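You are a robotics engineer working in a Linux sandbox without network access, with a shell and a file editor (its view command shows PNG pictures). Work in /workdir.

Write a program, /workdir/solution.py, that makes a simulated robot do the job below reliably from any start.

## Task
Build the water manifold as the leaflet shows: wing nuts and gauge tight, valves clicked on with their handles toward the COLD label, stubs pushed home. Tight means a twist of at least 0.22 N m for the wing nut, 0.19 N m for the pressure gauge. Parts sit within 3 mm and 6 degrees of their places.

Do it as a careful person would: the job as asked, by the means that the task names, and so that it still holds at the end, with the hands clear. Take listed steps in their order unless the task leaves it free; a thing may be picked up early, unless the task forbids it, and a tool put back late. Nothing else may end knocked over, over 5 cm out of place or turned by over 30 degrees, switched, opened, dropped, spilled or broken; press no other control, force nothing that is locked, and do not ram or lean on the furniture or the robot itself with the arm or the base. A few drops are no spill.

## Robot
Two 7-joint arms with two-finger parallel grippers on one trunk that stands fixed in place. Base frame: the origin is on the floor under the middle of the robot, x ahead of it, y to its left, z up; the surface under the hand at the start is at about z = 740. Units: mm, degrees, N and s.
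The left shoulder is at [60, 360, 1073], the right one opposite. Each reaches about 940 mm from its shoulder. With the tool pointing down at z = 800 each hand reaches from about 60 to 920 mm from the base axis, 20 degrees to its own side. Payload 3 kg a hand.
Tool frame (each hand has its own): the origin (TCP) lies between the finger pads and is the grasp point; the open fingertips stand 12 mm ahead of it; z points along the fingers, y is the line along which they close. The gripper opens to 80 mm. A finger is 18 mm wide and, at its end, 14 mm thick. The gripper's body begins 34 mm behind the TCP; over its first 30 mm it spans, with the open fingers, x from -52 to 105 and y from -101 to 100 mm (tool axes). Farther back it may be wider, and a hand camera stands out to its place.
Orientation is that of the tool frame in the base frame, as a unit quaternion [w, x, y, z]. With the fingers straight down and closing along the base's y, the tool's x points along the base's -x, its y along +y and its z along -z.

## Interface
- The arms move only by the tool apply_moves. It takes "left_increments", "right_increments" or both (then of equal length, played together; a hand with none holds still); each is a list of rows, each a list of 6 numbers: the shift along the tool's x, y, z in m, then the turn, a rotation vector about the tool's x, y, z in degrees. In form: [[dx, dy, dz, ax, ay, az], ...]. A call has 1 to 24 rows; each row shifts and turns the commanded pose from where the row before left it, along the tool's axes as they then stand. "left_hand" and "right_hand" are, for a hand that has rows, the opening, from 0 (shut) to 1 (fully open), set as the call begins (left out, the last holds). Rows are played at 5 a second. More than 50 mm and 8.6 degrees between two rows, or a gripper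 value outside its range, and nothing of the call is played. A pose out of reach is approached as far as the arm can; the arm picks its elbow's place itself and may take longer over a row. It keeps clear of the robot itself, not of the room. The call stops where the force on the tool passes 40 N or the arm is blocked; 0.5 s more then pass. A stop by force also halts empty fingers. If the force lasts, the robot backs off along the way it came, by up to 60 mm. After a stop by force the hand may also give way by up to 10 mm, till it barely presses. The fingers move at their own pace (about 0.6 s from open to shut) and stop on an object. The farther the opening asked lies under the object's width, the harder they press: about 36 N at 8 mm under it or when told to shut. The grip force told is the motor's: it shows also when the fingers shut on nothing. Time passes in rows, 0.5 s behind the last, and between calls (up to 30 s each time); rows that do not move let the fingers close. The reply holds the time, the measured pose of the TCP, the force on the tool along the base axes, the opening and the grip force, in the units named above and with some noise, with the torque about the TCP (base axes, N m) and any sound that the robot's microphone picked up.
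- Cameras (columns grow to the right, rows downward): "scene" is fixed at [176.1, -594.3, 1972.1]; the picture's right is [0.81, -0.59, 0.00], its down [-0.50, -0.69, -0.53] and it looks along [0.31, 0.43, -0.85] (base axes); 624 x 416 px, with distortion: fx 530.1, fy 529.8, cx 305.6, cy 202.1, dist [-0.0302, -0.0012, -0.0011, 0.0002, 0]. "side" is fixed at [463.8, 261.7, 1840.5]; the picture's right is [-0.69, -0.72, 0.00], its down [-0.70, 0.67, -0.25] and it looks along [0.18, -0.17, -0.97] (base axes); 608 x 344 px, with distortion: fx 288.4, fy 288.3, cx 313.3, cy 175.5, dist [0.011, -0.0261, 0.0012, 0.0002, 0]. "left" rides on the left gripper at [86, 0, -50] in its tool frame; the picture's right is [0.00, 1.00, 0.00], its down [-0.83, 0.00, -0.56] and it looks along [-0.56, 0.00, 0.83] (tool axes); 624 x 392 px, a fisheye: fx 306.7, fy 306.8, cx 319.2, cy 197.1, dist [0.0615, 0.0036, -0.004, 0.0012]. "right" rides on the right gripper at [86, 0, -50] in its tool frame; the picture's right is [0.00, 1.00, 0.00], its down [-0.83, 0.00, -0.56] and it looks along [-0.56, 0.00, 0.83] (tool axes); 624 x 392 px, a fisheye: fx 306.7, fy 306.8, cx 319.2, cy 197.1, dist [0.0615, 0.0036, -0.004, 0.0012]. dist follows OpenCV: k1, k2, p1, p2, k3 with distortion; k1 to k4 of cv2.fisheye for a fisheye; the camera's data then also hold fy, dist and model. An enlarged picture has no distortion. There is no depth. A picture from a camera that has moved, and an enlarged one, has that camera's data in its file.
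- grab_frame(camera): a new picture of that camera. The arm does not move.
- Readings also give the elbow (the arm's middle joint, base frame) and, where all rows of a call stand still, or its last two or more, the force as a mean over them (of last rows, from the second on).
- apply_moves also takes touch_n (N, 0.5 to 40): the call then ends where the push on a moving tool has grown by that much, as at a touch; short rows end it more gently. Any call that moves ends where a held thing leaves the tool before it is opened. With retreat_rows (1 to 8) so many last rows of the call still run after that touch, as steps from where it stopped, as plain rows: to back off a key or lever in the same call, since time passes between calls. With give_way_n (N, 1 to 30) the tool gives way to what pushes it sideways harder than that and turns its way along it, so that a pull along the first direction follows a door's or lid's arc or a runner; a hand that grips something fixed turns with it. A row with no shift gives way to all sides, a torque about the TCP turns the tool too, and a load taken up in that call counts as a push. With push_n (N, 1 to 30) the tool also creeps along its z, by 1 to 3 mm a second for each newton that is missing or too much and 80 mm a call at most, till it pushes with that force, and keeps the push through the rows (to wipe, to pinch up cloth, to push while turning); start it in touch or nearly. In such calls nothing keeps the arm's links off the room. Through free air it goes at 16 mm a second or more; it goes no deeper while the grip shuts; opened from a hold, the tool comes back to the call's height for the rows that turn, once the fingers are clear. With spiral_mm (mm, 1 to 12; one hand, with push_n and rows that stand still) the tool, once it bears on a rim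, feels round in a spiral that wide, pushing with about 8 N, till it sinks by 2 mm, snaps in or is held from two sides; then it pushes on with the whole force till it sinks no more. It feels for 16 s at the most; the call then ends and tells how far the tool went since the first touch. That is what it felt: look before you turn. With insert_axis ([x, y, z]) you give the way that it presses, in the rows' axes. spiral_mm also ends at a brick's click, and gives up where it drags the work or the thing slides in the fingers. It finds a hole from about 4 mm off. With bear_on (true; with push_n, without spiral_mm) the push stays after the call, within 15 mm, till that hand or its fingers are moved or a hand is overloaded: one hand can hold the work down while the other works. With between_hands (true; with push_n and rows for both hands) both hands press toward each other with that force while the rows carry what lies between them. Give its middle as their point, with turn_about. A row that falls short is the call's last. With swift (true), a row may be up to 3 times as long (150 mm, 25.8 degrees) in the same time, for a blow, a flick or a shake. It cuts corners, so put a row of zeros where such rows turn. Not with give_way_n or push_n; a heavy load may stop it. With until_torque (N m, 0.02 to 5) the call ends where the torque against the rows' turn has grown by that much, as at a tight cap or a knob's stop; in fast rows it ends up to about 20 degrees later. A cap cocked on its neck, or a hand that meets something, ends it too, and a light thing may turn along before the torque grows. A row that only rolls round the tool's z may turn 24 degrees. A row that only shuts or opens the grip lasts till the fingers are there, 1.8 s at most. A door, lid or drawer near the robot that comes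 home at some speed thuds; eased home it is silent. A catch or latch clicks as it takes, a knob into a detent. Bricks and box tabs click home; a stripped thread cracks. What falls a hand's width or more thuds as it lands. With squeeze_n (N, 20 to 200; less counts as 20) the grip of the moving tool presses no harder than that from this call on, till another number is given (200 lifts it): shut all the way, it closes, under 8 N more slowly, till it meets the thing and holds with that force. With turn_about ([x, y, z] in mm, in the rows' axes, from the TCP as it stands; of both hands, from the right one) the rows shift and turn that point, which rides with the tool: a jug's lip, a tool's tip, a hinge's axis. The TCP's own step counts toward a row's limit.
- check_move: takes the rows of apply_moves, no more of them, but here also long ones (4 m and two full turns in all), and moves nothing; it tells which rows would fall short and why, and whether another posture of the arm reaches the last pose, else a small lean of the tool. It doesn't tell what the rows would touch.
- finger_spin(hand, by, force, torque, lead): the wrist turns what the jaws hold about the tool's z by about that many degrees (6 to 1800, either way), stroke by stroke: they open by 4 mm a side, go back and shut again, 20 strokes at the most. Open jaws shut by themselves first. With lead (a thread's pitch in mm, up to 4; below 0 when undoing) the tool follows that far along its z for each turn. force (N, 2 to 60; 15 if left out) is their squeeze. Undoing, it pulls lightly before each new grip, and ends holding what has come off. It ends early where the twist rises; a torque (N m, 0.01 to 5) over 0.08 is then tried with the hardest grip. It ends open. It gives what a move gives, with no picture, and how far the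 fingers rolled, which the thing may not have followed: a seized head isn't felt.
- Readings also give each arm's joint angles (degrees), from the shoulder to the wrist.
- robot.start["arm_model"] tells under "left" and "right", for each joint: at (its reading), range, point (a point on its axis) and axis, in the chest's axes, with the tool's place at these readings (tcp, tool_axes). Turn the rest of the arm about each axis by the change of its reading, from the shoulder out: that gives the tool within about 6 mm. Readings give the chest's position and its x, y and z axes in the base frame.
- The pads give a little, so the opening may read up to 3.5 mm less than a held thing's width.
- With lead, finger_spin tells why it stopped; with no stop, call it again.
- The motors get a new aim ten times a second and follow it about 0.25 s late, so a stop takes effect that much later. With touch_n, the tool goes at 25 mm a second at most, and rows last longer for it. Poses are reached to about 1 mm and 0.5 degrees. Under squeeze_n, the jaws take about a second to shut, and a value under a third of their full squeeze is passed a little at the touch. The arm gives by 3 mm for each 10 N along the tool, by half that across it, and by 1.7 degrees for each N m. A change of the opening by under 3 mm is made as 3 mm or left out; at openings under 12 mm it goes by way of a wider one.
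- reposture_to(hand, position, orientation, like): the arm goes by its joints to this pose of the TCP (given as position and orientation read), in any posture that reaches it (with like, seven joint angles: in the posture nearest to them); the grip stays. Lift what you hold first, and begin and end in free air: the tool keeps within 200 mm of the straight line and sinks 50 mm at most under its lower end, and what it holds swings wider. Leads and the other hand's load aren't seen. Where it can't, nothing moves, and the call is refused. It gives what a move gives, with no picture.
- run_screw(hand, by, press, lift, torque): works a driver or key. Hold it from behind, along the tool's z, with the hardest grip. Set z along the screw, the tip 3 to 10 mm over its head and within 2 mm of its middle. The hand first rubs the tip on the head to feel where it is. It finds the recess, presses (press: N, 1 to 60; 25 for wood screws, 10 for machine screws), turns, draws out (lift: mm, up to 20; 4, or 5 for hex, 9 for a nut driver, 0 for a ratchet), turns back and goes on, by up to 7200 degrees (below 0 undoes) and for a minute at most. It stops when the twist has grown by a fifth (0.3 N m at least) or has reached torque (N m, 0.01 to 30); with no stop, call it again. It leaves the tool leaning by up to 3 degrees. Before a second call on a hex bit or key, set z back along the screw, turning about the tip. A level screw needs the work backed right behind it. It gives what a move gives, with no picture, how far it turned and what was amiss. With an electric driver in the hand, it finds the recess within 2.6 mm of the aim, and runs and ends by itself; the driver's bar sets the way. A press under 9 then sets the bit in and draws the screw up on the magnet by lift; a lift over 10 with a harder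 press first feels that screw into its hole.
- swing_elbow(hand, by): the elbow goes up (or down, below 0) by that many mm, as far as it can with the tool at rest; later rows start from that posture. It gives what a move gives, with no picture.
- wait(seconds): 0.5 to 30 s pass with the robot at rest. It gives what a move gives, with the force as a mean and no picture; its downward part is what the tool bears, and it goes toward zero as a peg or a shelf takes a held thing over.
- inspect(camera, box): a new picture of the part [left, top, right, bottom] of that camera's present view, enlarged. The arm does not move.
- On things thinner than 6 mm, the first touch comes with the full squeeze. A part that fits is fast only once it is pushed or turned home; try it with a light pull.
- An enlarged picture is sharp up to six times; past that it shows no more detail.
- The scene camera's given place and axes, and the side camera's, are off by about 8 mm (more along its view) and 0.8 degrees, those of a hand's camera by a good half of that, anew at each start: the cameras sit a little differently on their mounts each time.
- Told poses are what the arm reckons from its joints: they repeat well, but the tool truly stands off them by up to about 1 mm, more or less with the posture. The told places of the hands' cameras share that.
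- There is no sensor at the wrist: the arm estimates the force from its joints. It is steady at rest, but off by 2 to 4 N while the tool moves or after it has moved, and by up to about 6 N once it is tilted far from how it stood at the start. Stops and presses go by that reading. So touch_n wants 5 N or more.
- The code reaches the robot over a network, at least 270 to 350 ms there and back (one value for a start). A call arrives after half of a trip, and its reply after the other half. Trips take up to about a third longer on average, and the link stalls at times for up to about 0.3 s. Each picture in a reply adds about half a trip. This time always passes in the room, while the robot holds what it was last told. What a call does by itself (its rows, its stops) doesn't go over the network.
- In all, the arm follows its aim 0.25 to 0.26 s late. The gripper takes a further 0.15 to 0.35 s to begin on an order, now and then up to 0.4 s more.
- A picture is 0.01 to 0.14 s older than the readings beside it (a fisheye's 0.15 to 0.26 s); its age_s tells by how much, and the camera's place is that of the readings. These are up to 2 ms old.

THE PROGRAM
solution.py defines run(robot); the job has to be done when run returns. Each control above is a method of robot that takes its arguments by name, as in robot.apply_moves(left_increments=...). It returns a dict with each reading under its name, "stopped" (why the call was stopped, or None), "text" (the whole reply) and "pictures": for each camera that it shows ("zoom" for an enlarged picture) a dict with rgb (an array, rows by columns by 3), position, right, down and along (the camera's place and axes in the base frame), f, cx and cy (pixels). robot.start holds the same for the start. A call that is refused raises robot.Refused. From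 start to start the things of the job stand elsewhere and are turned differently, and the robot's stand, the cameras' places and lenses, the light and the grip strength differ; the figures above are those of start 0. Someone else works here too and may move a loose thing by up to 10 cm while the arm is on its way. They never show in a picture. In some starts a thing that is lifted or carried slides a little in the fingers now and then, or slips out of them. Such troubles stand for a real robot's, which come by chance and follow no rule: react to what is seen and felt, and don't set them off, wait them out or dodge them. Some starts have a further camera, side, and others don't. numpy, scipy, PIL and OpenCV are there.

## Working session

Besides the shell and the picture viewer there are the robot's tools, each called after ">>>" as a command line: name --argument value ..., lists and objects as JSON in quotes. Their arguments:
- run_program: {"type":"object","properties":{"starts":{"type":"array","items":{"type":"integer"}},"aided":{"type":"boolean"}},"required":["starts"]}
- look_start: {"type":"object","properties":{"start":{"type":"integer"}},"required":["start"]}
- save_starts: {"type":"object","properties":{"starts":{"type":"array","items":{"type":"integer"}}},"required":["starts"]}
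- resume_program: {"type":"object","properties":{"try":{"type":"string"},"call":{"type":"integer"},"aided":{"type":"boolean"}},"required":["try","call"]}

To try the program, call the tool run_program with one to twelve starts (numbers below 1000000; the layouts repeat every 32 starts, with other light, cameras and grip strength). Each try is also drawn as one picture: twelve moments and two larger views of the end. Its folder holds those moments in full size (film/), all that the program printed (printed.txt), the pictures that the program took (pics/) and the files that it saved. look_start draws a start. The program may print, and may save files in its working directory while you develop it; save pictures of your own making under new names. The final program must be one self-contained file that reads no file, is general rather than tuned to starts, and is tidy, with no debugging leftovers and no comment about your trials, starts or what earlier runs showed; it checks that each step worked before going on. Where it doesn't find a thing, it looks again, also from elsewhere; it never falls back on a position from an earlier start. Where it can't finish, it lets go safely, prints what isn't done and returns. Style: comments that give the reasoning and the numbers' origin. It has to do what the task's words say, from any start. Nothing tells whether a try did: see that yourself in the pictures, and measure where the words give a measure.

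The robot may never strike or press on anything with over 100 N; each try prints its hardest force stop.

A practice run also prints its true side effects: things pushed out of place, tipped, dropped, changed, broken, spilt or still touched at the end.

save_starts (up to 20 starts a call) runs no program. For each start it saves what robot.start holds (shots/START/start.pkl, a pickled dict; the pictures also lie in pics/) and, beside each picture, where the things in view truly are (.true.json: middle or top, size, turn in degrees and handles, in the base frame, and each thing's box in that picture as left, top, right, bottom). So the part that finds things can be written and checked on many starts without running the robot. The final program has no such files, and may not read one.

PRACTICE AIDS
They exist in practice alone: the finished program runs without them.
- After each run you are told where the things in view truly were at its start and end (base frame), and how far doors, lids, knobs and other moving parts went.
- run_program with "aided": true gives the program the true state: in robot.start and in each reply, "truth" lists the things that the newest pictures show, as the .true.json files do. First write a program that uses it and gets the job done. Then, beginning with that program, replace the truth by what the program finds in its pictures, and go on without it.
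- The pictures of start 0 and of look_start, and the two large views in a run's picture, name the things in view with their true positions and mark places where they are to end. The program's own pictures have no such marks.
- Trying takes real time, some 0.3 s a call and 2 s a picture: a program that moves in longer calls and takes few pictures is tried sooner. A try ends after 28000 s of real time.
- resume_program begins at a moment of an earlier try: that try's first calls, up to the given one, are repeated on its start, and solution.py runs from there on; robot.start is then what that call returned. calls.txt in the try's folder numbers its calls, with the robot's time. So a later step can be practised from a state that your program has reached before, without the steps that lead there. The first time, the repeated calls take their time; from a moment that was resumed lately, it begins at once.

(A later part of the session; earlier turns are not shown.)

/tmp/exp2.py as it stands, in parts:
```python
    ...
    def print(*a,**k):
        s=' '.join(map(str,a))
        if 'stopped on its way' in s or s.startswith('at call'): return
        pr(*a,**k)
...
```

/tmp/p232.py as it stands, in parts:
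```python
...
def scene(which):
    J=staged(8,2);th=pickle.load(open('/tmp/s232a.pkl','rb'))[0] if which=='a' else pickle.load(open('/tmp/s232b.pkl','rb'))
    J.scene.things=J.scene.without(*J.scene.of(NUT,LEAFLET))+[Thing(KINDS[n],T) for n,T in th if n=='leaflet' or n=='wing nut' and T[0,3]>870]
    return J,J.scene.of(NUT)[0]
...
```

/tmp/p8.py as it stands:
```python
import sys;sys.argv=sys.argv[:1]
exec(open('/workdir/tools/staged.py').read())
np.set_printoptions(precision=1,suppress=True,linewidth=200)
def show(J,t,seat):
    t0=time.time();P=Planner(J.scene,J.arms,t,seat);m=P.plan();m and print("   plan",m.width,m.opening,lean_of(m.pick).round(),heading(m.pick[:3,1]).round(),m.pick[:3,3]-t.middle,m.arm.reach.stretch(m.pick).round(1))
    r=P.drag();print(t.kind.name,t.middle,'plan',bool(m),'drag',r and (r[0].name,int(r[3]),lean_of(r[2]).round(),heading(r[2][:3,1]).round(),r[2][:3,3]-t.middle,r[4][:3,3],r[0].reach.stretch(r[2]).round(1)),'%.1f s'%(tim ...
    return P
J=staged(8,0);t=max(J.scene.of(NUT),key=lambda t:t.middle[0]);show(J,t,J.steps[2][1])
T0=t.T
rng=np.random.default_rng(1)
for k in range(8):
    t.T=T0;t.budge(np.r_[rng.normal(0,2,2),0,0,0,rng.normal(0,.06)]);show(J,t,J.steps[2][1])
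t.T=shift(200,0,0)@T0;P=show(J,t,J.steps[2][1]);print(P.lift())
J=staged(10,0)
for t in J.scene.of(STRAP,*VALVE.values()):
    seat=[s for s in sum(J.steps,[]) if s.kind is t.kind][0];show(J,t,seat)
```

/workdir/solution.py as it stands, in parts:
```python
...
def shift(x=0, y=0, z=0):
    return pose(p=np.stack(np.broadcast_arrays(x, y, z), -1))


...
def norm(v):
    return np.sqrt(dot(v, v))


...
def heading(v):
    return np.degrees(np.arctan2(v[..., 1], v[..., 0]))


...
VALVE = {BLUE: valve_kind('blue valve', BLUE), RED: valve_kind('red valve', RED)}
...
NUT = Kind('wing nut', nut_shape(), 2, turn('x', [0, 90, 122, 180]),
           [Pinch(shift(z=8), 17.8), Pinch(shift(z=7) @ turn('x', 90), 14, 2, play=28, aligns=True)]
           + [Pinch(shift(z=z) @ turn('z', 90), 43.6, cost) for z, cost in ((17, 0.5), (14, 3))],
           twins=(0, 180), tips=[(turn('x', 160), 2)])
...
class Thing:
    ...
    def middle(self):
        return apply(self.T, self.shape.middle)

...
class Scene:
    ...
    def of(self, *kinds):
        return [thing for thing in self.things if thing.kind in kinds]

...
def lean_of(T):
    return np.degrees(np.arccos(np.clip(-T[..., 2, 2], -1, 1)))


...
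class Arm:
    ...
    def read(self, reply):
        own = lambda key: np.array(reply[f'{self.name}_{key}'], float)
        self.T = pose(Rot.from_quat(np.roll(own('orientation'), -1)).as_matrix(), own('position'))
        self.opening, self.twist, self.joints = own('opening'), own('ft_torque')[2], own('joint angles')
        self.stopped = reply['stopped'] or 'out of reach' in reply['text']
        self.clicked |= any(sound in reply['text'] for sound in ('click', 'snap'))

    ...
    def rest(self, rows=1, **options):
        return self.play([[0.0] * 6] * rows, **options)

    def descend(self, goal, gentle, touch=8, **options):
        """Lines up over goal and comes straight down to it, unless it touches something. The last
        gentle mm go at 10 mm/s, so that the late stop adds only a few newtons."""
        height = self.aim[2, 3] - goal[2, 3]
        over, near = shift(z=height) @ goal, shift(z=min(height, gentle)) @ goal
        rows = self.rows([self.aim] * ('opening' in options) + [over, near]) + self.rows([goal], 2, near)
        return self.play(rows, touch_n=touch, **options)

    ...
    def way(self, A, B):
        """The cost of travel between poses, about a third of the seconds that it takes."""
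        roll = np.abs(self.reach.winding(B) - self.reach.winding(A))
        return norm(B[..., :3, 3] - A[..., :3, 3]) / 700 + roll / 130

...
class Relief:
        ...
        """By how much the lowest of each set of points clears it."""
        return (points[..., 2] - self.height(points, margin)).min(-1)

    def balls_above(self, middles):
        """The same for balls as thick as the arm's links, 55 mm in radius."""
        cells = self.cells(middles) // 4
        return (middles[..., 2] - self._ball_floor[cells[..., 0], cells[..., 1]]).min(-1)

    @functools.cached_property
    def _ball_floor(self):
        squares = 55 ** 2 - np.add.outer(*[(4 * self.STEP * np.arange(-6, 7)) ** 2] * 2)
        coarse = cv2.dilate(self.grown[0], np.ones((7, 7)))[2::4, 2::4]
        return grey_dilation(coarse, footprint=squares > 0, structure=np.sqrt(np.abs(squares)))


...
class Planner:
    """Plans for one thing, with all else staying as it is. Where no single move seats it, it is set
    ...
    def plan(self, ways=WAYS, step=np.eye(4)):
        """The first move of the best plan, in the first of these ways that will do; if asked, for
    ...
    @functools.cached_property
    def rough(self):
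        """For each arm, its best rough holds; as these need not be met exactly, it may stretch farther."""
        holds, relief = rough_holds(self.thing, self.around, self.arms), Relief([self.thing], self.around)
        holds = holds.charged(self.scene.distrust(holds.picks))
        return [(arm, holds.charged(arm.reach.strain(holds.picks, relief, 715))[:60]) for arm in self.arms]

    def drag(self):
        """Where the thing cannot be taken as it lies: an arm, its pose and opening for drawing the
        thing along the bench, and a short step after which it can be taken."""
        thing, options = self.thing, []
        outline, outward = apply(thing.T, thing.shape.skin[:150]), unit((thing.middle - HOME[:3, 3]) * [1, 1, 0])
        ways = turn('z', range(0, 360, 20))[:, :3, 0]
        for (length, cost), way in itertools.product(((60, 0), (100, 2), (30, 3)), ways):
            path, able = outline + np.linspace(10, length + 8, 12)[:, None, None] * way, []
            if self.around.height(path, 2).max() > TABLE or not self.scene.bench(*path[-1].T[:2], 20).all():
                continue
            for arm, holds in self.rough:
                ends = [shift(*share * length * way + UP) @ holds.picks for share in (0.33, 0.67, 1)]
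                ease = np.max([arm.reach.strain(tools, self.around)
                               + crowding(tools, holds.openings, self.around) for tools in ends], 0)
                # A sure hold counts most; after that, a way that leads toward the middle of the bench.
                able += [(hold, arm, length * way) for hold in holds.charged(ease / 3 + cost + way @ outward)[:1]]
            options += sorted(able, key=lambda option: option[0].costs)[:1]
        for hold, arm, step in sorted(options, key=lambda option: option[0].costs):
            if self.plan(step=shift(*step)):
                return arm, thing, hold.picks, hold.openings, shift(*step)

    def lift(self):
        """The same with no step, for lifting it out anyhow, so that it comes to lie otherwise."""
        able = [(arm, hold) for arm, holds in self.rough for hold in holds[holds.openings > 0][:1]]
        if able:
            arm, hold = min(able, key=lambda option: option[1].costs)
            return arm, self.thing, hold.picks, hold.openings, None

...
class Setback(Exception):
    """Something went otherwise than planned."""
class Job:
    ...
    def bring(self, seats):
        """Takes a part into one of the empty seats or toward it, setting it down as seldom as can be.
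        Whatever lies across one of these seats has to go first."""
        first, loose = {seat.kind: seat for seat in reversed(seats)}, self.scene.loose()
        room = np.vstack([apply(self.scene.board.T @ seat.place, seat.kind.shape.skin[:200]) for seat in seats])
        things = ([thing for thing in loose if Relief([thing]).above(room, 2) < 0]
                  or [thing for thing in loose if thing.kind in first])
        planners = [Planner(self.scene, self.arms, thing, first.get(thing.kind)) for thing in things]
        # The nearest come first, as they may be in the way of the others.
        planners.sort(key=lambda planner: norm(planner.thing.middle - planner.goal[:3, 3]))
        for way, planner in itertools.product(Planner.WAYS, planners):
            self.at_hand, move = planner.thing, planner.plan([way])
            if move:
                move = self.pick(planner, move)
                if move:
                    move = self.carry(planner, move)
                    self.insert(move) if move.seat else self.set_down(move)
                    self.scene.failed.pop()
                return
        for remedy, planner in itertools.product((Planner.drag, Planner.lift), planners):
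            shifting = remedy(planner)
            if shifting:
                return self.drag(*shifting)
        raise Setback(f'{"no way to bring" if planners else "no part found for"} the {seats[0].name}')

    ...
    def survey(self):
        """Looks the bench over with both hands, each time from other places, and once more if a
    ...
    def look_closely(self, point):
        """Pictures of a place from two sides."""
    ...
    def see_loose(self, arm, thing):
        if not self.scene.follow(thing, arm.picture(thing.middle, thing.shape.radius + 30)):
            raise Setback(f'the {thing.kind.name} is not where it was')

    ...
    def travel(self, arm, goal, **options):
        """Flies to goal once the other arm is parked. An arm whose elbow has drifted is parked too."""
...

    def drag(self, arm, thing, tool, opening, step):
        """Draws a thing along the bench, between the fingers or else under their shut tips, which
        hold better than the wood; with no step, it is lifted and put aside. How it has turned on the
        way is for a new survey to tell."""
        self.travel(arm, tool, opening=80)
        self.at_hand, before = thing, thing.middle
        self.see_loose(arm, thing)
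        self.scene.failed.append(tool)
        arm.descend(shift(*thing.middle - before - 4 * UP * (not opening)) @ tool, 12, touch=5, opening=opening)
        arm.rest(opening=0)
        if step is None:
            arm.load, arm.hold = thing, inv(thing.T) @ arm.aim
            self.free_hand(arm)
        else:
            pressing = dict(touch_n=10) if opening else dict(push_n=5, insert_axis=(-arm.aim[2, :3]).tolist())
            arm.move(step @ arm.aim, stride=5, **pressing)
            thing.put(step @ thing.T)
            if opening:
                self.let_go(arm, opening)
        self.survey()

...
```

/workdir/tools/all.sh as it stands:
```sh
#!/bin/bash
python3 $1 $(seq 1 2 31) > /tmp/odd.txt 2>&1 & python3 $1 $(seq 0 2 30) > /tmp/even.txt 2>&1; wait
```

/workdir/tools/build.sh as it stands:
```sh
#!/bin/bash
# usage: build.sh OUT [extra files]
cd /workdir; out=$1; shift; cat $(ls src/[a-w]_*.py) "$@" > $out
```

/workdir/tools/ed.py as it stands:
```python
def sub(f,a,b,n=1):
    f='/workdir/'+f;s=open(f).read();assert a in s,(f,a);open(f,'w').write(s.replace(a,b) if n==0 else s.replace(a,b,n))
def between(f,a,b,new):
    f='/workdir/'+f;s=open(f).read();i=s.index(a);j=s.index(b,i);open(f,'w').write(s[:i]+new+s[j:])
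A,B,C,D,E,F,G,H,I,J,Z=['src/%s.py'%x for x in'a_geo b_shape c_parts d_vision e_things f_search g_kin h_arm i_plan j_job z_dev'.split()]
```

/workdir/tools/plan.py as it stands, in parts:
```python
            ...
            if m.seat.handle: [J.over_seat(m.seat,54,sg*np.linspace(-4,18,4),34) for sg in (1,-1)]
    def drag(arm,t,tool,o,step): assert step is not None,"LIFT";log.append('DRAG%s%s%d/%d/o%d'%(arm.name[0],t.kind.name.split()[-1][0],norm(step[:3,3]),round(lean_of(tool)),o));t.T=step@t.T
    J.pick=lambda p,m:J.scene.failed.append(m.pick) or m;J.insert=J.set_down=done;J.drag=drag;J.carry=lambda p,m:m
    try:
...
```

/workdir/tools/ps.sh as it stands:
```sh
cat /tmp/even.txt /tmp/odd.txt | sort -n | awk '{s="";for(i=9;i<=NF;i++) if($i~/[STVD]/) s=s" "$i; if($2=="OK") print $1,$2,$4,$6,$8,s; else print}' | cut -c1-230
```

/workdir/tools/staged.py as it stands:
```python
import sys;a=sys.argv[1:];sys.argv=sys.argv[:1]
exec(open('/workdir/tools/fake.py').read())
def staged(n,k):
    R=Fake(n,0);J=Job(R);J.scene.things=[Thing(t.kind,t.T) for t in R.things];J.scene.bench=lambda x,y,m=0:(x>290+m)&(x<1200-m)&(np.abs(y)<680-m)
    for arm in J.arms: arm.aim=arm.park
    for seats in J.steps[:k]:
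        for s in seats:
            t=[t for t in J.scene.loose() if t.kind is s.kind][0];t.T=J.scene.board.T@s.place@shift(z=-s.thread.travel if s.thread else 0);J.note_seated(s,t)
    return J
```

```bash
cd /workdir && cat > /tmp/e4.py <<'EOF'
exec(open('/workdir/tools/ed.py').read())
sub(I,"    @functools.cached_property\n    def rough(self):","    def rough(self):")
sub(I,"        thing, options = self.thing, []\n","        thing, rough, options = self.thing, self.rough(), []\n")
sub(I,"            for arm, holds in self.rough:\n","            for arm, holds in rough:\n")
sub(I,"return arm, thing, hold.picks, hold.openings, shift(*step)","return arm, hold.picks, hold.openings, shift(*step)")
sub(I,"for arm, holds in self.rough for hold","for arm, holds in self.rough() for hold")
sub(I,"return arm, self.thing, hold.picks, hold.openings, None","return arm, hold.picks, hold.openings, None")
sub(J,"""            shifting = remedy(planner)
            if shifting:
                return self.drag(*shifting)
""","""            self.at_hand, shifting = planner.thing, remedy(planner)
            if shifting:
                # This plan, too, is made anew from a close picture, which may even show a better way.
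                arm, tool = shifting[:2]
                self.travel(arm, tool, opening=80)
                self.see_loose(arm, planner.thing)
                shifting = not planner.plan() and remedy(planner)
                if shifting:
                    self.drag(planner.thing, *shifting)
                return
""")
sub(J,"def drag(self, arm, thing, tool, opening, step):","def drag(self, thing, arm, tool, opening, step):")
between(J,"        self.at_hand, before = thing, thing.middle\n","        arm.rest(opening=0)\n","""        self.scene.failed.append(tool)
        goal, touch = (tool, 8) if opening else (shift(z=-4) @ tool, 5)
        if not arm.descend(goal, 12, touch, opening=opening) and arm.T[2, 3] > tool[2, 3] + 8:
            raise Setback(f'the fingers met something at the {thing.kind.name}')
""")
sub('tools/plan.py',"def drag(arm,t,tool,o,step)","def drag(t,arm,tool,o,step)")
sub('tools/plan.py',"J.drag=drag;","J.drag=drag;J.travel=J.see_loose=lambda *a,**k:None;")
EOF
python3 /tmp/e4.py
cat > /tmp/exp8.py <<'EOF'


def experiment(J,R):
    J.survey()
    if J.scene.of(NUT) and max(t.middle[0] for t in J.scene.of(NUT))>870:
        t=max(J.scene.of(NUT),key=lambda t:t.middle[0]);seat=J.steps[2][1]
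    else:
        t=min([t for t in J.scene.of(*VALVE.values())],key=lambda t:norm(t.middle[:2]-[497,364]));seat=[s for s in J.steps[4] if s.kind is t.kind][0]
    P=Planner(J.scene,J.arms,t,seat)
    for k in range(2):
        r=P.drag()
        print('thing',t.middle,'hold',r and (int(r[2]),int(lean_of(r[1]).round()),int(heading(r[1][:3,1]).round()),r[1][:3,3]-t.middle,r[3][:3,3]))
        if not k: J.travel(r[0],r[1],opening=80);J.see_loose(r[0],t)
    J.survey=lambda:None
    J.drag(t,*r)
    J.look_closely(t.middle)
EOF
tools/build.sh solution.py src/z_dev.py /tmp/exp8.py; sed -i 's/r and (r\[0\].name,int(r\[3\]),lean_of(r\[2\]).round(),heading(r\[2\]\[:3,1\]).round(),r\[2\]\[:3,3\]-t.middle,r\[4\]\[:3,3\],r\[0\].reach.stretch(r\[2\]).round(1))/r and (r[0].name,int(r[2]),r[1][:3,3]-t.middle,r[3][:3,3])/' /tmp/p8.py; python3 /tmp/p8.py | sed -n '1,2p;10,12p'
```

```text
wing nut [ 899.8 -118.9  748.9] plan False drag ('right', 70, array([-7.4, -5.3,  7.8]), array([-46. , -38.6,   0. ])) 1.4 s
wing nut [ 900.4 -117.2  748.9] plan False drag ('right', 70, array([-7.4, -5.3,  7.8]), array([-46. , -38.6,   0. ])) 1.3 s
wing nut [1099.8 -118.9  748.9] plan False drag None 0.3 s
None
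   plan 24.0 34.0 0.0 -4.0 [0. 0. 7.] 504.9
```

>>> run_program --starts '[232,200,234,264]'

```text
start 232: the program ran to its end; ended at 118 s after 35 calls; force stops 0; side effects: none; picture: runs/043_start232/film.png
truly, at the start (base frame, mm): manifold backboard middle [409.0, 0.0, 775.0], turned 90.0 degrees; cold manifold middle [728.0, 11.0, 761.0], turned -84.0 degrees; pipe stub middle [634.0, -99.0, 793.0], turned -102.0 degrees; pipe stub middle [615.0, -189.0, 793.0], turned -102.0 degrees; pipe stub middle [605.0, -234.0, 793.0], turned -102.0 degrees; hot manifold middle [806.0, 51.0, 761.0], turned -92.0 degrees; pipe stub middle [624.0, -144.0, 793.0], turned -102.0 degrees; pipe stub middle [595.0, -279.0, 793.0], turned -102.0 degrees; clamp strap middle [453.0, -329.0, 748.0], turned 3.0 degrees; clamp strap middle [729.0, -371.0, 748.0], turned 4.0 degrees; shutoff valve middle [380.0, 237.0, 756.0], turned -128.0 degrees; shutoff valve middle [690.0, 431.0, 751.0], turned 24.0 degrees; shutoff valve middle [375.0, 423.0, 755.0], turned 147.0 degrees; shutoff valve middle [468.0, 447.0, 757.0], turned 32.0 degrees; shutoff valve middle [618.0, 168.0, 751.0], turned 55.0 degrees; wing nut middle [899.0, -117.0, 749.0], turned -39.0 degrees
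truly, at the end (base frame, mm): manifold backboard middle [409.0, 0.0, 775.0], turned 90.0 degrees; cold manifold middle [728.0, 11.0, 761.0], turned -84.0 degrees; pipe stub middle [634.0, -99.0, 793.0], turned -102.0 degrees; pipe stub middle [615.0, -189.0, 793.0], turned -102.0 degrees; pipe stub middle [605.0, -234.0, 793.0], turned -102.0 degrees; hot manifold middle [806.0, 51.0, 761.0], turned -92.0 degrees; pipe stub middle [624.0, -144.0, 793.0], turned -102.0 degrees; pipe stub middle [595.0, -279.0, 793.0], turned -102.0 degrees; clamp strap middle [453.0, -329.0, 748.0], turned 3.0 degrees; clamp strap middle [729.0, -371.0, 748.0], turned 4.0 degrees; shutoff valve middle [380.0, 237.0, 756.0], turned -128.0 degrees; shutoff valve middle [690.0, 431.0, 751.0], turned 24.0 degrees; shutoff valve middle [375.0, 423.0, 755.0], turned 147.0 degrees; shutoff valve middle [468.0, 447.0, 757.0], turned 32.0 degrees; shutoff valve middle [618.0, 168.0, 751.0], turned 55.0 degrees; wing nut middle [822.0, -181.0, 749.0], turned -40.0 degrees
thing [ 904.8 -115.4  747.7] hold (70, 30, 123, array([-10.2,  -6.6,   9. ]), array([-76.6, -64.3,   0. ]))
thing [ 903.7 -114.5  747.5] hold (70, 30, 123, array([-10.2,  -6.6,   9.1]), array([-76.6, -64.3,   0. ]))
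end t 117 calls 35 setbacks 0 done 0/17

start 200: the program ran to its end; ended at 102 s after 32 calls; force stops 0; side effects: none; picture: runs/043_start200/film.png
truly, at the start (base frame, mm): manifold backboard middle [409.0, 0.0, 775.0], turned 90.0 degrees; cold manifold middle [728.0, 11.0, 761.0], turned -84.0 degrees; pipe stub middle [634.0, -99.0, 793.0], turned -102.0 degrees; pipe stub middle [615.0, -189.0, 793.0], turned -102.0 degrees; pipe stub middle [605.0, -234.0, 793.0], turned -102.0 degrees; hot manifold middle [806.0, 52.0, 761.0], turned -92.0 degrees; pipe stub middle [624.0, -144.0, 793.0], turned -102.0 degrees; pipe stub middle [595.0, -279.0, 793.0], turned -102.0 degrees; clamp strap middle [453.0, -329.0, 748.0], turned 3.0 degrees; clamp strap middle [729.0, -371.0, 748.0], turned 4.0 degrees; shutoff valve middle [380.0, 237.0, 756.0], turned -128.0 degrees; shutoff valve middle [690.0, 432.0, 751.0], turned 24.0 degrees; shutoff valve middle [374.0, 423.0, 755.0], turned 147.0 degrees; shutoff valve middle [468.0, 447.0, 757.0], turned 32.0 degrees; shutoff valve middle [617.0, 169.0, 751.0], turned 55.0 degrees; wing nut middle [899.0, -117.0, 749.0], turned -39.0 degrees
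truly, at the end (base frame, mm): manifold backboard middle [409.0, 0.0, 775.0], turned 90.0 degrees; cold manifold middle [728.0, 11.0, 761.0], turned -84.0 degrees; pipe stub middle [634.0, -99.0, 793.0], turned -102.0 degrees; pipe stub middle [615.0, -189.0, 793.0], turned -102.0 degrees; pipe stub middle [605.0, -234.0, 793.0], turned -102.0 degrees; hot manifold middle [806.0, 52.0, 761.0], turned -92.0 degrees; pipe stub middle [624.0, -144.0, 793.0], turned -102.0 degrees; pipe stub middle [595.0, -279.0, 793.0], turned -102.0 degrees; clamp strap middle [453.0, -329.0, 748.0], turned 3.0 degrees; clamp strap middle [729.0, -371.0, 748.0], turned 4.0 degrees; shutoff valve middle [380.0, 237.0, 756.0], turned -128.0 degrees; shutoff valve middle [690.0, 432.0, 751.0], turned 24.0 degrees; shutoff valve middle [374.0, 423.0, 755.0], turned 147.0 degrees; shutoff valve middle [468.0, 447.0, 757.0], turned 32.0 degrees; shutoff valve middle [617.0, 169.0, 751.0], turned 55.0 degrees; wing nut middle [853.0, -153.0, 749.0], turned -40.0 degrees
thing [ 899.7 -116.8  748.9] hold (70, 30, 126, array([-7.4, -5.3,  7.8]), array([-46. , -38.6,   0. ]))
thing [ 899.1 -116.   749.6] hold (70, 30, 126, array([-7.4, -5.3,  7.1]), array([-46. , -38.6,   0. ]))
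end t 101 calls 32 setbacks 0 done 0/17

start 234: the program ran to its end; ended at 109 s after 36 calls; force stops 0; side effects: none; picture: runs/043_start234/film.png
truly, at the start (base frame, mm): manifold backboard middle [600.0, 0.0, 775.0], turned -90.0 degrees; cold manifold middle [747.0, -12.0, 761.0], turned -91.0 degrees; pipe stub middle [617.0, -221.0, 793.0], turned -71.0 degrees; pipe stub middle [647.0, -308.0, 793.0], turned -71.0 degrees; pipe stub middle [662.0, -351.0, 793.0], turned -71.0 degrees; hot manifold middle [829.0, 5.0, 761.0], turned -100.0 degrees; pipe stub middle [632.0, -264.0, 793.0], turned -71.0 degrees; pipe stub middle [676.0, -395.0, 793.0], turned -71.0 degrees; clamp strap middle [475.0, -46.0, 748.0], turned -4.0 degrees; clamp strap middle [492.0, -412.0, 748.0], turned 70.0 degrees; shutoff valve middle [498.0, 365.0, 753.0], turned -137.0 degrees; shutoff valve middle [573.0, 299.0, 761.0], turned -75.0 degrees; shutoff valve middle [752.0, 363.0, 751.0], turned 55.0 degrees; shutoff valve middle [437.0, 98.0, 751.0], turned -179.0 degrees; shutoff valve middle [476.0, 438.0, 751.0], turned -58.0 degrees; wing nut middle [391.0, -317.0, 749.0], turned 28.0 degrees
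truly, at the end (base frame, mm): manifold backboard middle [600.0, 0.0, 775.0], turned -90.0 degrees; cold manifold middle [747.0, -12.0, 761.0], turned -91.0 degrees; pipe stub middle [617.0, -221.0, 793.0], turned -71.0 degrees; pipe stub middle [647.0, -308.0, 793.0], turned -71.0 degrees; pipe stub middle [662.0, -351.0, 793.0], turned -71.0 degrees; hot manifold middle [829.0, 5.0, 761.0], turned -100.0 degrees; pipe stub middle [632.0, -264.0, 793.0], turned -71.0 degrees; pipe stub middle [676.0, -395.0, 793.0], turned -71.0 degrees; clamp strap middle [475.0, -46.0, 748.0], turned -4.0 degrees; clamp strap middle [492.0, -412.0, 748.0], turned 70.0 degrees; shutoff valve middle [473.0, 314.0, 751.0], turned 28.0 degrees; shutoff valve middle [573.0, 299.0, 761.0], turned -75.0 degrees; shutoff valve middle [752.0, 363.0, 751.0], turned 55.0 degrees; shutoff valve middle [437.0, 98.0, 751.0], turned -179.0 degrees; shutoff valve middle [476.0, 438.0, 751.0], turned -58.0 degrees; wing nut middle [391.0, -317.0, 749.0], turned 28.0 degrees
thing [496.8 365.  753.5] hold (70, 10, 123, array([-5.8, -3.8, 11.9]), array([-10.4, -59.1,   0. ]))
thing [497.4 363.9 754.5] hold (70, 10, 123, array([-5.8, -3.8, 10.8]), array([-30., -52.,   0.]))
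end t 108 calls 36 setbacks 0 done 0/17

start 264: the program ran to its end; ended at 100 s after 32 calls; force stops 0; side effects: none; picture: runs/043_start264/film.png
truly, at the start (base frame, mm): manifold backboard middle [409.0, 0.0, 775.0], turned 90.0 degrees; cold manifold middle [728.0, 11.0, 761.0], turned -84.0 degrees; pipe stub middle [634.0, -99.0, 793.0], turned -102.0 degrees; pipe stub middle [615.0, -189.0, 793.0], turned -102.0 degrees; pipe stub middle [605.0, -234.0, 793.0], turned -102.0 degrees; hot manifold middle [806.0, 51.0, 761.0], turned -92.0 degrees; pipe stub middle [624.0, -144.0, 793.0], turned -102.0 degrees; pipe stub middle [595.0, -279.0, 793.0], turned -102.0 degrees; clamp strap middle [453.0, -329.0, 748.0], turned 3.0 degrees; clamp strap middle [729.0, -371.0, 748.0], turned 4.0 degrees; shutoff valve middle [380.0, 237.0, 756.0], turned -128.0 degrees; shutoff valve middle [690.0, 431.0, 751.0], turned 24.0 degrees; shutoff valve middle [375.0, 423.0, 755.0], turned 147.0 degrees; shutoff valve middle [468.0, 447.0, 757.0], turned 32.0 degrees; shutoff valve middle [618.0, 168.0, 751.0], turned 55.0 degrees; wing nut middle [899.0, -117.0, 749.0], turned -39.0 degrees
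truly, at the end (base frame, mm): manifold backboard middle [409.0, 0.0, 775.0], turned 90.0 degrees; cold manifold middle [728.0, 11.0, 761.0], turned -84.0 degrees; pipe stub middle [634.0, -99.0, 793.0], turned -102.0 degrees; pipe stub middle [615.0, -189.0, 793.0], turned -102.0 degrees; pipe stub middle [605.0, -234.0, 793.0], turned -102.0 degrees; hot manifold middle [806.0, 51.0, 761.0], turned -92.0 degrees; pipe stub middle [624.0, -144.0, 793.0], turned -102.0 degrees; pipe stub middle [595.0, -279.0, 793.0], turned -102.0 degrees; clamp strap middle [453.0, -329.0, 748.0], turned 3.0 degrees; clamp strap middle [729.0, -371.0, 748.0], turned 4.0 degrees; shutoff valve middle [380.0, 237.0, 756.0], turned -128.0 degrees; shutoff valve middle [690.0, 431.0, 751.0], turned 24.0 degrees; shutoff valve middle [375.0, 423.0, 755.0], turned 147.0 degrees; shutoff valve middle [468.0, 447.0, 757.0], turned 32.0 degrees; shutoff valve middle [618.0, 168.0, 751.0], turned 55.0 degrees; wing nut middle [853.0, -154.0, 749.0], turned -40.0 degrees
thing [ 900.7 -118.   749. ] hold (70, 30, 126, array([-7.4, -5.3,  7.7]), array([-46. , -38.6,   0. ]))
thing [ 899.9 -116.4  750.1] hold (70, 30, 126, array([-7.4, -5.3,  6.6]), array([-46. , -38.6,   0. ]))
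end t 99 calls 32 setbacks 0 done 0/17
```

```bash
cd /workdir && grep -A12 "== see_loose" runs/043_start232/log.txt | cut -c1-170; grep -n "def follow" -A42 src/f_search.py | sed -n 1,75p; grep -n "def best_of" -A14 src/*.py; grep -n "def levelled" -A14 src/*.py;  grep -n "def settled" -A25 src/*.py
```

```text
== see_loose @24 t 80 right 
#25 cpu 0.0 pic right [248, 0, 387, 138]
      fit wing nut (10, 5) q 0.28 e 0.00 [  0.9   1.6  -3.  -19.5 -19.6 -17.5]
      fit wing nut (6, 3) q 0.28 e 0.00 [-1.9 -0.7 -0.1 -0.1  0.1 13.8]
      fit wing nut (6, 3) q 0.27 e 0.00 [-1.   0.9 -0.  -0.1  0.1 -5.1]
      fit wing nut (10, 5) q 0.10 e 0.00 [-3.9  2.3  0.1 -0.4 11.7  5.6]
      fit wing nut (10, 5) q 0.14 e 0.00 [-3.7  1.9  6.2  8.6 11.6 -3.3]
      fit wing nut (10, 5) q 0.15 e 0.00 [ -4.1  -6.4  -2.5 -20.1  20.4   4.5]
      fit wing nut (10, 5) q 0.22 e 0.00 [ -6.9  -3.5   3.  -10.8  10.8  15.7]
      fit wing nut (6, 3) q 0.18 e 0.00 [  4.1   3.    0.1  -0.   -0.  -10.1]
      fit wing nut (6, 3) q 0.09 e 0.00 [ -2.    1.1  -0.   -0.    0.  -15.3]
== drag @25 t 80  right   
#26 cpu 1.5 t 84.2 r n7 d6 a0 {'hand': 1.0} p [ 892.8 -121.   949.5] F [-0.8  1.6  0.8] Mz 0.14 o 80.1 q [18, 57, -5, 59, 21, 38, -30] right joints allow a turn about the
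288:    def follow(self, thing, view):
289-        """Fits a loose thing to a close view, in which it may have rolled away; False if it is not
290-        seen. A search in one picture is easily misled, so its find has to be good; a poor fit will
291-        do only just where the thing was expected."""
292-        others = self.without(thing)
293-        score, found = settle(thing, [thing.T], [view], others)
294-        if score < GOOD:
295-            places = Evidence([view], others).sweep(thing.kind, self.bench, thing.middle)
296-            fits = candidates(thing.kind, 1, places, [view], others)
297-            score, found = best_of([(score, found)] + [each for each in fits if each[0] > GOOD])
298-        expected = norm(found.middle - thing.middle) < 3 and angle(found.T[:3, 2], thing.T[:3, 2]) < 6
299-        if score < (POOR if expected else FAIR):
300-            return False
301-        thing.put(found.T)
302-        return True
303-
304:    def follow_board(self, views, give=FLAT):
305-        """Fits the board and all that is on it to the views; False if it is not seen."""
306-        board = self.board
307-        others = self.without(board, *board.riders)
308-        level = shift(*board.T[:2, 3], TABLE) @ turn('z', heading(board.T[:3, 0]))
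309-        found = refined(board.copy(level, give), views, others, (6, 3) if give is FLAT else (3,))[1]
310-        if edge_score(found, views, others) < SHARP and give is FLAT:
311-            found = best_of([refined(board.copy(T, FLAT), views, others, (10, 5))
312-                             for T in [found.T, *shifted(board, views)]])[1]
313-        if edge_score(found, views, others) < BLUNT:
314-            return False
315-        board.put(found.T)
316-        return True
317-
318-    @property
319-    def board(self):
320-        return self.of(BOARD)[0]
321-
322-    def loose(self):
323-        fitted = [rider for thing in self.things for rider in thing.riders]
324-        return [thing for thing in self.without(*fitted) if thing.kind.pinches]
325-
326-    def of(self, *kinds):
327-        return [thing for thing in self.things if thing.kind in kinds]
328-
329-    def without(self, *things):
330-        return [thing for thing in self.things if thing not in things]
331-
332-    def distrust(self, tools):
333-        """The cost of tool poses like one that has failed; after two failures it is endless."""
334-        failures = sum(norm((tools - failed)[:, :3] * [30, 30, 30, 1]).max(1) < 12 for failed in self.failed)
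335-        return np.where(failures < 2, 3 * failures, np.inf)
336-
337-    def missing(self):
338-        return [kind for kinds in self.ORDER for kind in kinds if len(self.of(kind)) < kind.count]
339-
340-    def search(self, views, focus=None, doubted=()):
341-        """Looks for whatever is missing. The doubted fits stand unless better ones turn up."""
342-        for kinds in self.ORDER:
343-            kinds = [kind for kind in kinds if kind in self.missing()]
344-            evidence = Evidence(views, self.things) if kinds else None
345-            found = [(score, thing) for score, thing in doubted if thing.kind in kinds]
346-            for kind in kinds:
src/f_search.py:193:def best_of(fits, doubted=None, doubt=0):
src/f_search.py-194-    return max(fits, key=lambda found: found[0] - doubt * (found[1] is doubted))
src/f_search.py-195-
src/f_search.py-196-
src/f_search.py-197-def settle(like, starts, views, others):
src/f_search.py-198-    """The quality of the best fit from these starting poses, and a copy of the thing at that fit."""
src/f_search.py-199-    give = LOOSE if like.kind.pinches else FLAT
src/f_search.py-200-    fits = []
src/f_search.py-201-    for T in starts:
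src/f_search.py-202-        fits.append(refined(like.copy(T, give), views, others, (10, 5)))
src/f_search.py-203-        if fits[-1][0] > GOOD:
src/f_search.py-204-            break
src/f_search.py-205-    score, thing = best_of(fits)
src/f_search.py-206-    if score < POOR or give is FLAT:
src/f_search.py-207-        return score, thing
src/f_search.py:156:def levelled(thing):
src/f_search.py-157-    """The pose of the plain rest that the thing is closest to, if it is close to any."""
src/f_search.py-158-    kind, level = thing.kind, Thing(thing.kind, thing.T)
src/f_search.py-159-    spin = kind.righting(thing.T)
src/f_search.py-160-    level.budge(np.r_[0, 0, 0, spin])
src/f_search.py-161-    T = min((kind.grounded(level.T, TABLE + lift) for lift in kind.lifts),
src/f_search.py-162-            key=lambda T: abs(T[2, 3] - level.T[2, 3]))
src/f_search.py-163-    if np.degrees(norm(spin)) < (12 if kind.round else 40) and level.T[2, 3] - T[2, 3] < 8:
src/f_search.py-164-        return T
src/f_search.py-165-
src/f_search.py-166-
src/f_search.py-167-def gap_to(thing, others, inset=0):
src/f_search.py-168-    """How far points on or under the thing's skin are from the nearest of the others."""
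src/f_search.py-169-    points = apply(thing.T, (thing.shape.skin - inset * thing.shape.normal)[:300])
src/f_search.py-170-    return np.min([np.full(len(points), 50)] + [
```

```bash
cd /workdir && timeout 560 tools/all.sh tools/plan.py; bash tools/ps.sh
```

```text
0 OK 28 20 3.3 
1 OK 28 18 3.6 
2 OK 30 24 3.5  rn0/0*V
3 OK 26 16 2.8 
4 OK 27 19 2.6  rn0/0*V
5 OK 27 18 2.9 
6 OK 28 20 3.0  rn10/10*V rn5/5*V lv4/20*T lv28/13*T
7 OK 28 17 2.5  lv36/20*T
8 OK 25 14 2.2  DRAGrn59/30/o70
9 OK 27 18 2.9  rs5/5*S lv5/15*T
10 OK 30 25 4.7  DRAGls60/45/o70 rn5/5*V DRAGlv60/10/o70
11 OK 27 19 3.2 
12 OK 24 14 2.2 
13 OK 26 12 1.5 
14 OK 27 20 2.8 
15 OK 26 14 3.2  rn10/10*V
16 OK 25 14 2.2 
17 OK 27 16 2.6  rn10/10*V
18 OK 30 19 2.7  rs5/5*S rs20/20*S rn15/15*V
19 OK 27 15 2.2  lv10/4*T lv4/5*T
20 OK 29 19 2.8  rn15/15*SV rv15/2*T
21 OK 27 14 2.1  lv6/7*T
22 OK 27 19 2.5 
23 OK 28 16 2.6  rn10/10*V
24 OK 26 17 3.1  rn20/20*V rv15/14*T
25 OK 27 14 2.2  rs20/20*S
26 OK 26 14 1.9 
27 OK 28 17 2.5  rs10/10*S
28 OK 25 11 1.8  rn20/20*V
29 OK 26 17 2.7  rn25/25*V
30 OK 26 13 2.2  rn0/0*V
31 OK 29 20 2.7 
```

```bash
cd /workdir && tools/build.sh solution.py && cp solution.py old/solution_0840_clean.py && rm -rf old/src_0840 && cp -r src old/src_0840 && wc -l solution.py && awk 'length>120{print FILENAME": "FNR}' solution.py; python3 -c "import ast;ast.parse(open('solution.py').read());print('ok')"; grep -n "pickle\|open(\|truth\|experiment\|time\.\|import" solution.py; diff old/solution_0650_clean.py solution.py | grep '^>'
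```

```text
2261 solution.py
ok
4:then done in the leaflet's order, one arm at a time. For each part a planner finds a hold, and sets the
11:import contextlib
12:import functools
13:import itertools
15:import cv2
16:import numpy as np
17:from scipy.ndimage import grey_dilation
18:from scipy.spatial import ConvexHull, cKDTree
19:from scipy.spatial.transform import Rotation as Rot
>     def spans(self, tools, farthest):
>         return (np.minimum(low, high) > 245) & (low < farthest) & (high < 715)
>     def strain(self, tools, relief, farthest=712):
>         elbow, so the last joint keeps a reserve; with a straight wrist its angle is anyone's guess.
>         The wrist stays within farthest of the shoulder; at 719 mm the elbow would be straight."""
>         costs, near = np.full(tools.shape[:-2], np.inf), self.spans(tools, farthest)
>         able = clear & (reserve > 20) & (bend > 5) & (stretch < farthest)
> def rough_holds(thing, around, arms):
>     yaws = shift(*thing.middle) @ turn('z', range(0, 360, 3))
>     leaning = lambda lean, x, z: yaws @ turn('y', lean) @ DOWN @ shift(x, 0, z)
>     # Mostly a sample of the poses will do, but at the edge of reach the few that are left are all needed.
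>     poses = np.vstack([leaning(lean, x, 0) for lean in range(-45, 46, 5) for x in np.linspace(-14, 14, 9)])
>     poses = poses[np.any([arm.reach.spans(poses, 720) for arm in arms], 0)]
>     poses = np.random.default_rng(0).permutation(poses)[:2500]
>         room = np.min([finger_room(poses, narrower, around) for narrower in range(opening, 0, -20)], 0)
>         tools = shift(z=1.8 - np.minimum(room, 15)) @ poses
>         points = apply(inv(tools) @ thing.T, np.vstack([thing.shape.skin[:200], thing.shape.corners]))
>         caught = (np.abs(points[:, :200]) < [7, opening / 2, 9]).all(2).sum(1)
>         # Unless the pads cover it well where it is widest, they may squeeze it out.
>         x, y, z = points.T
>         cover = np.min([np.where(side > side.max(0) - 1, np.minimum(9 - np.abs(x), 12 - z), 0).max(0)
>                         for side in (y, -y)], 0)
>         costs.append(np.where(caught > 4, 3 - 3 * caught / (caught.max(initial=0) + 1), np.inf) + 3 * ramp(cover, 6, 0)
>                      + (70 - opening) / 25 + crowding(tools, opening, Relief([thing], around)))
>     shut = np.vstack([leaning(lean, 9 * np.sign(lean), -12)[::3] for lean in (25, -25, 12, -12, 40, -40)])
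>     costs.append(8 + np.abs(lean_of(shut) - 25) / 10 + crowding(shift(z=2) @ picks[-1], 0, around))
>         """For each arm, its best rough holds; as these need not be met exactly, it may stretch farther."""
>         holds, relief = rough_holds(self.thing, self.around, self.arms), Relief([self.thing], self.around)
>         return [(arm, holds.charged(arm.reach.strain(holds.picks, relief, 715))[:60]) for arm in self.arms]
>         thing, rough, options = self.thing, self.rough(), []
>         outline, outward = apply(thing.T, thing.shape.skin[:150]), unit((thing.middle - HOME[:3, 3]) * [1, 1, 0])
>         ways = turn('z', range(0, 360, 20))[:, :3, 0]
>         for (length, cost), way in itertools.product(((60, 0), (100, 2), (30, 3)), ways):
>             path, able = outline + np.linspace(10, length + 8, 12)[:, None, None] * way, []
>             for arm, holds in rough:
>                 ease = np.max([arm.reach.strain(tools, self.around)
>                                + crowding(tools, holds.openings, self.around) for tools in ends], 0)
>                 # A sure hold counts most; after that, a way that leads toward the middle of the bench.
>                 able += [(hold, arm, length * way) for hold in holds.charged(ease / 3 + cost + way @ outward)[:1]]
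>             options += sorted(able, key=lambda option: option[0].costs)[:1]
>         for hold, arm, step in sorted(options, key=lambda option: option[0].costs):
>             if self.plan(step=shift(*step)):
>                 return arm, hold.picks, hold.openings, shift(*step)
>         able = [(arm, hold) for arm, holds in self.rough() for hold in holds[holds.openings > 0][:1]]
>             return arm, hold.picks, hold.openings, None
>             self.at_hand, shifting = planner.thing, remedy(planner)
>                 # This plan, too, is made anew from a close picture, which may even show a better way.
>                 arm, tool = shifting[:2]
>                 self.travel(arm, tool, opening=80)
>                 self.see_loose(arm, planner.thing)
>                 shifting = not planner.plan() and remedy(planner)
>                 if shifting:
>                     self.drag(planner.thing, *shifting)
>                 return
>     def drag(self, thing, arm, tool, opening, step):
>         goal, touch = (tool, 8) if opening else (shift(z=-4) @ tool, 5)
>         if not arm.descend(goal, 12, touch, opening=opening) and arm.T[2, 3] > tool[2, 3] + 8:
>             raise Setback(f'the fingers met something at the {thing.kind.name}')
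```

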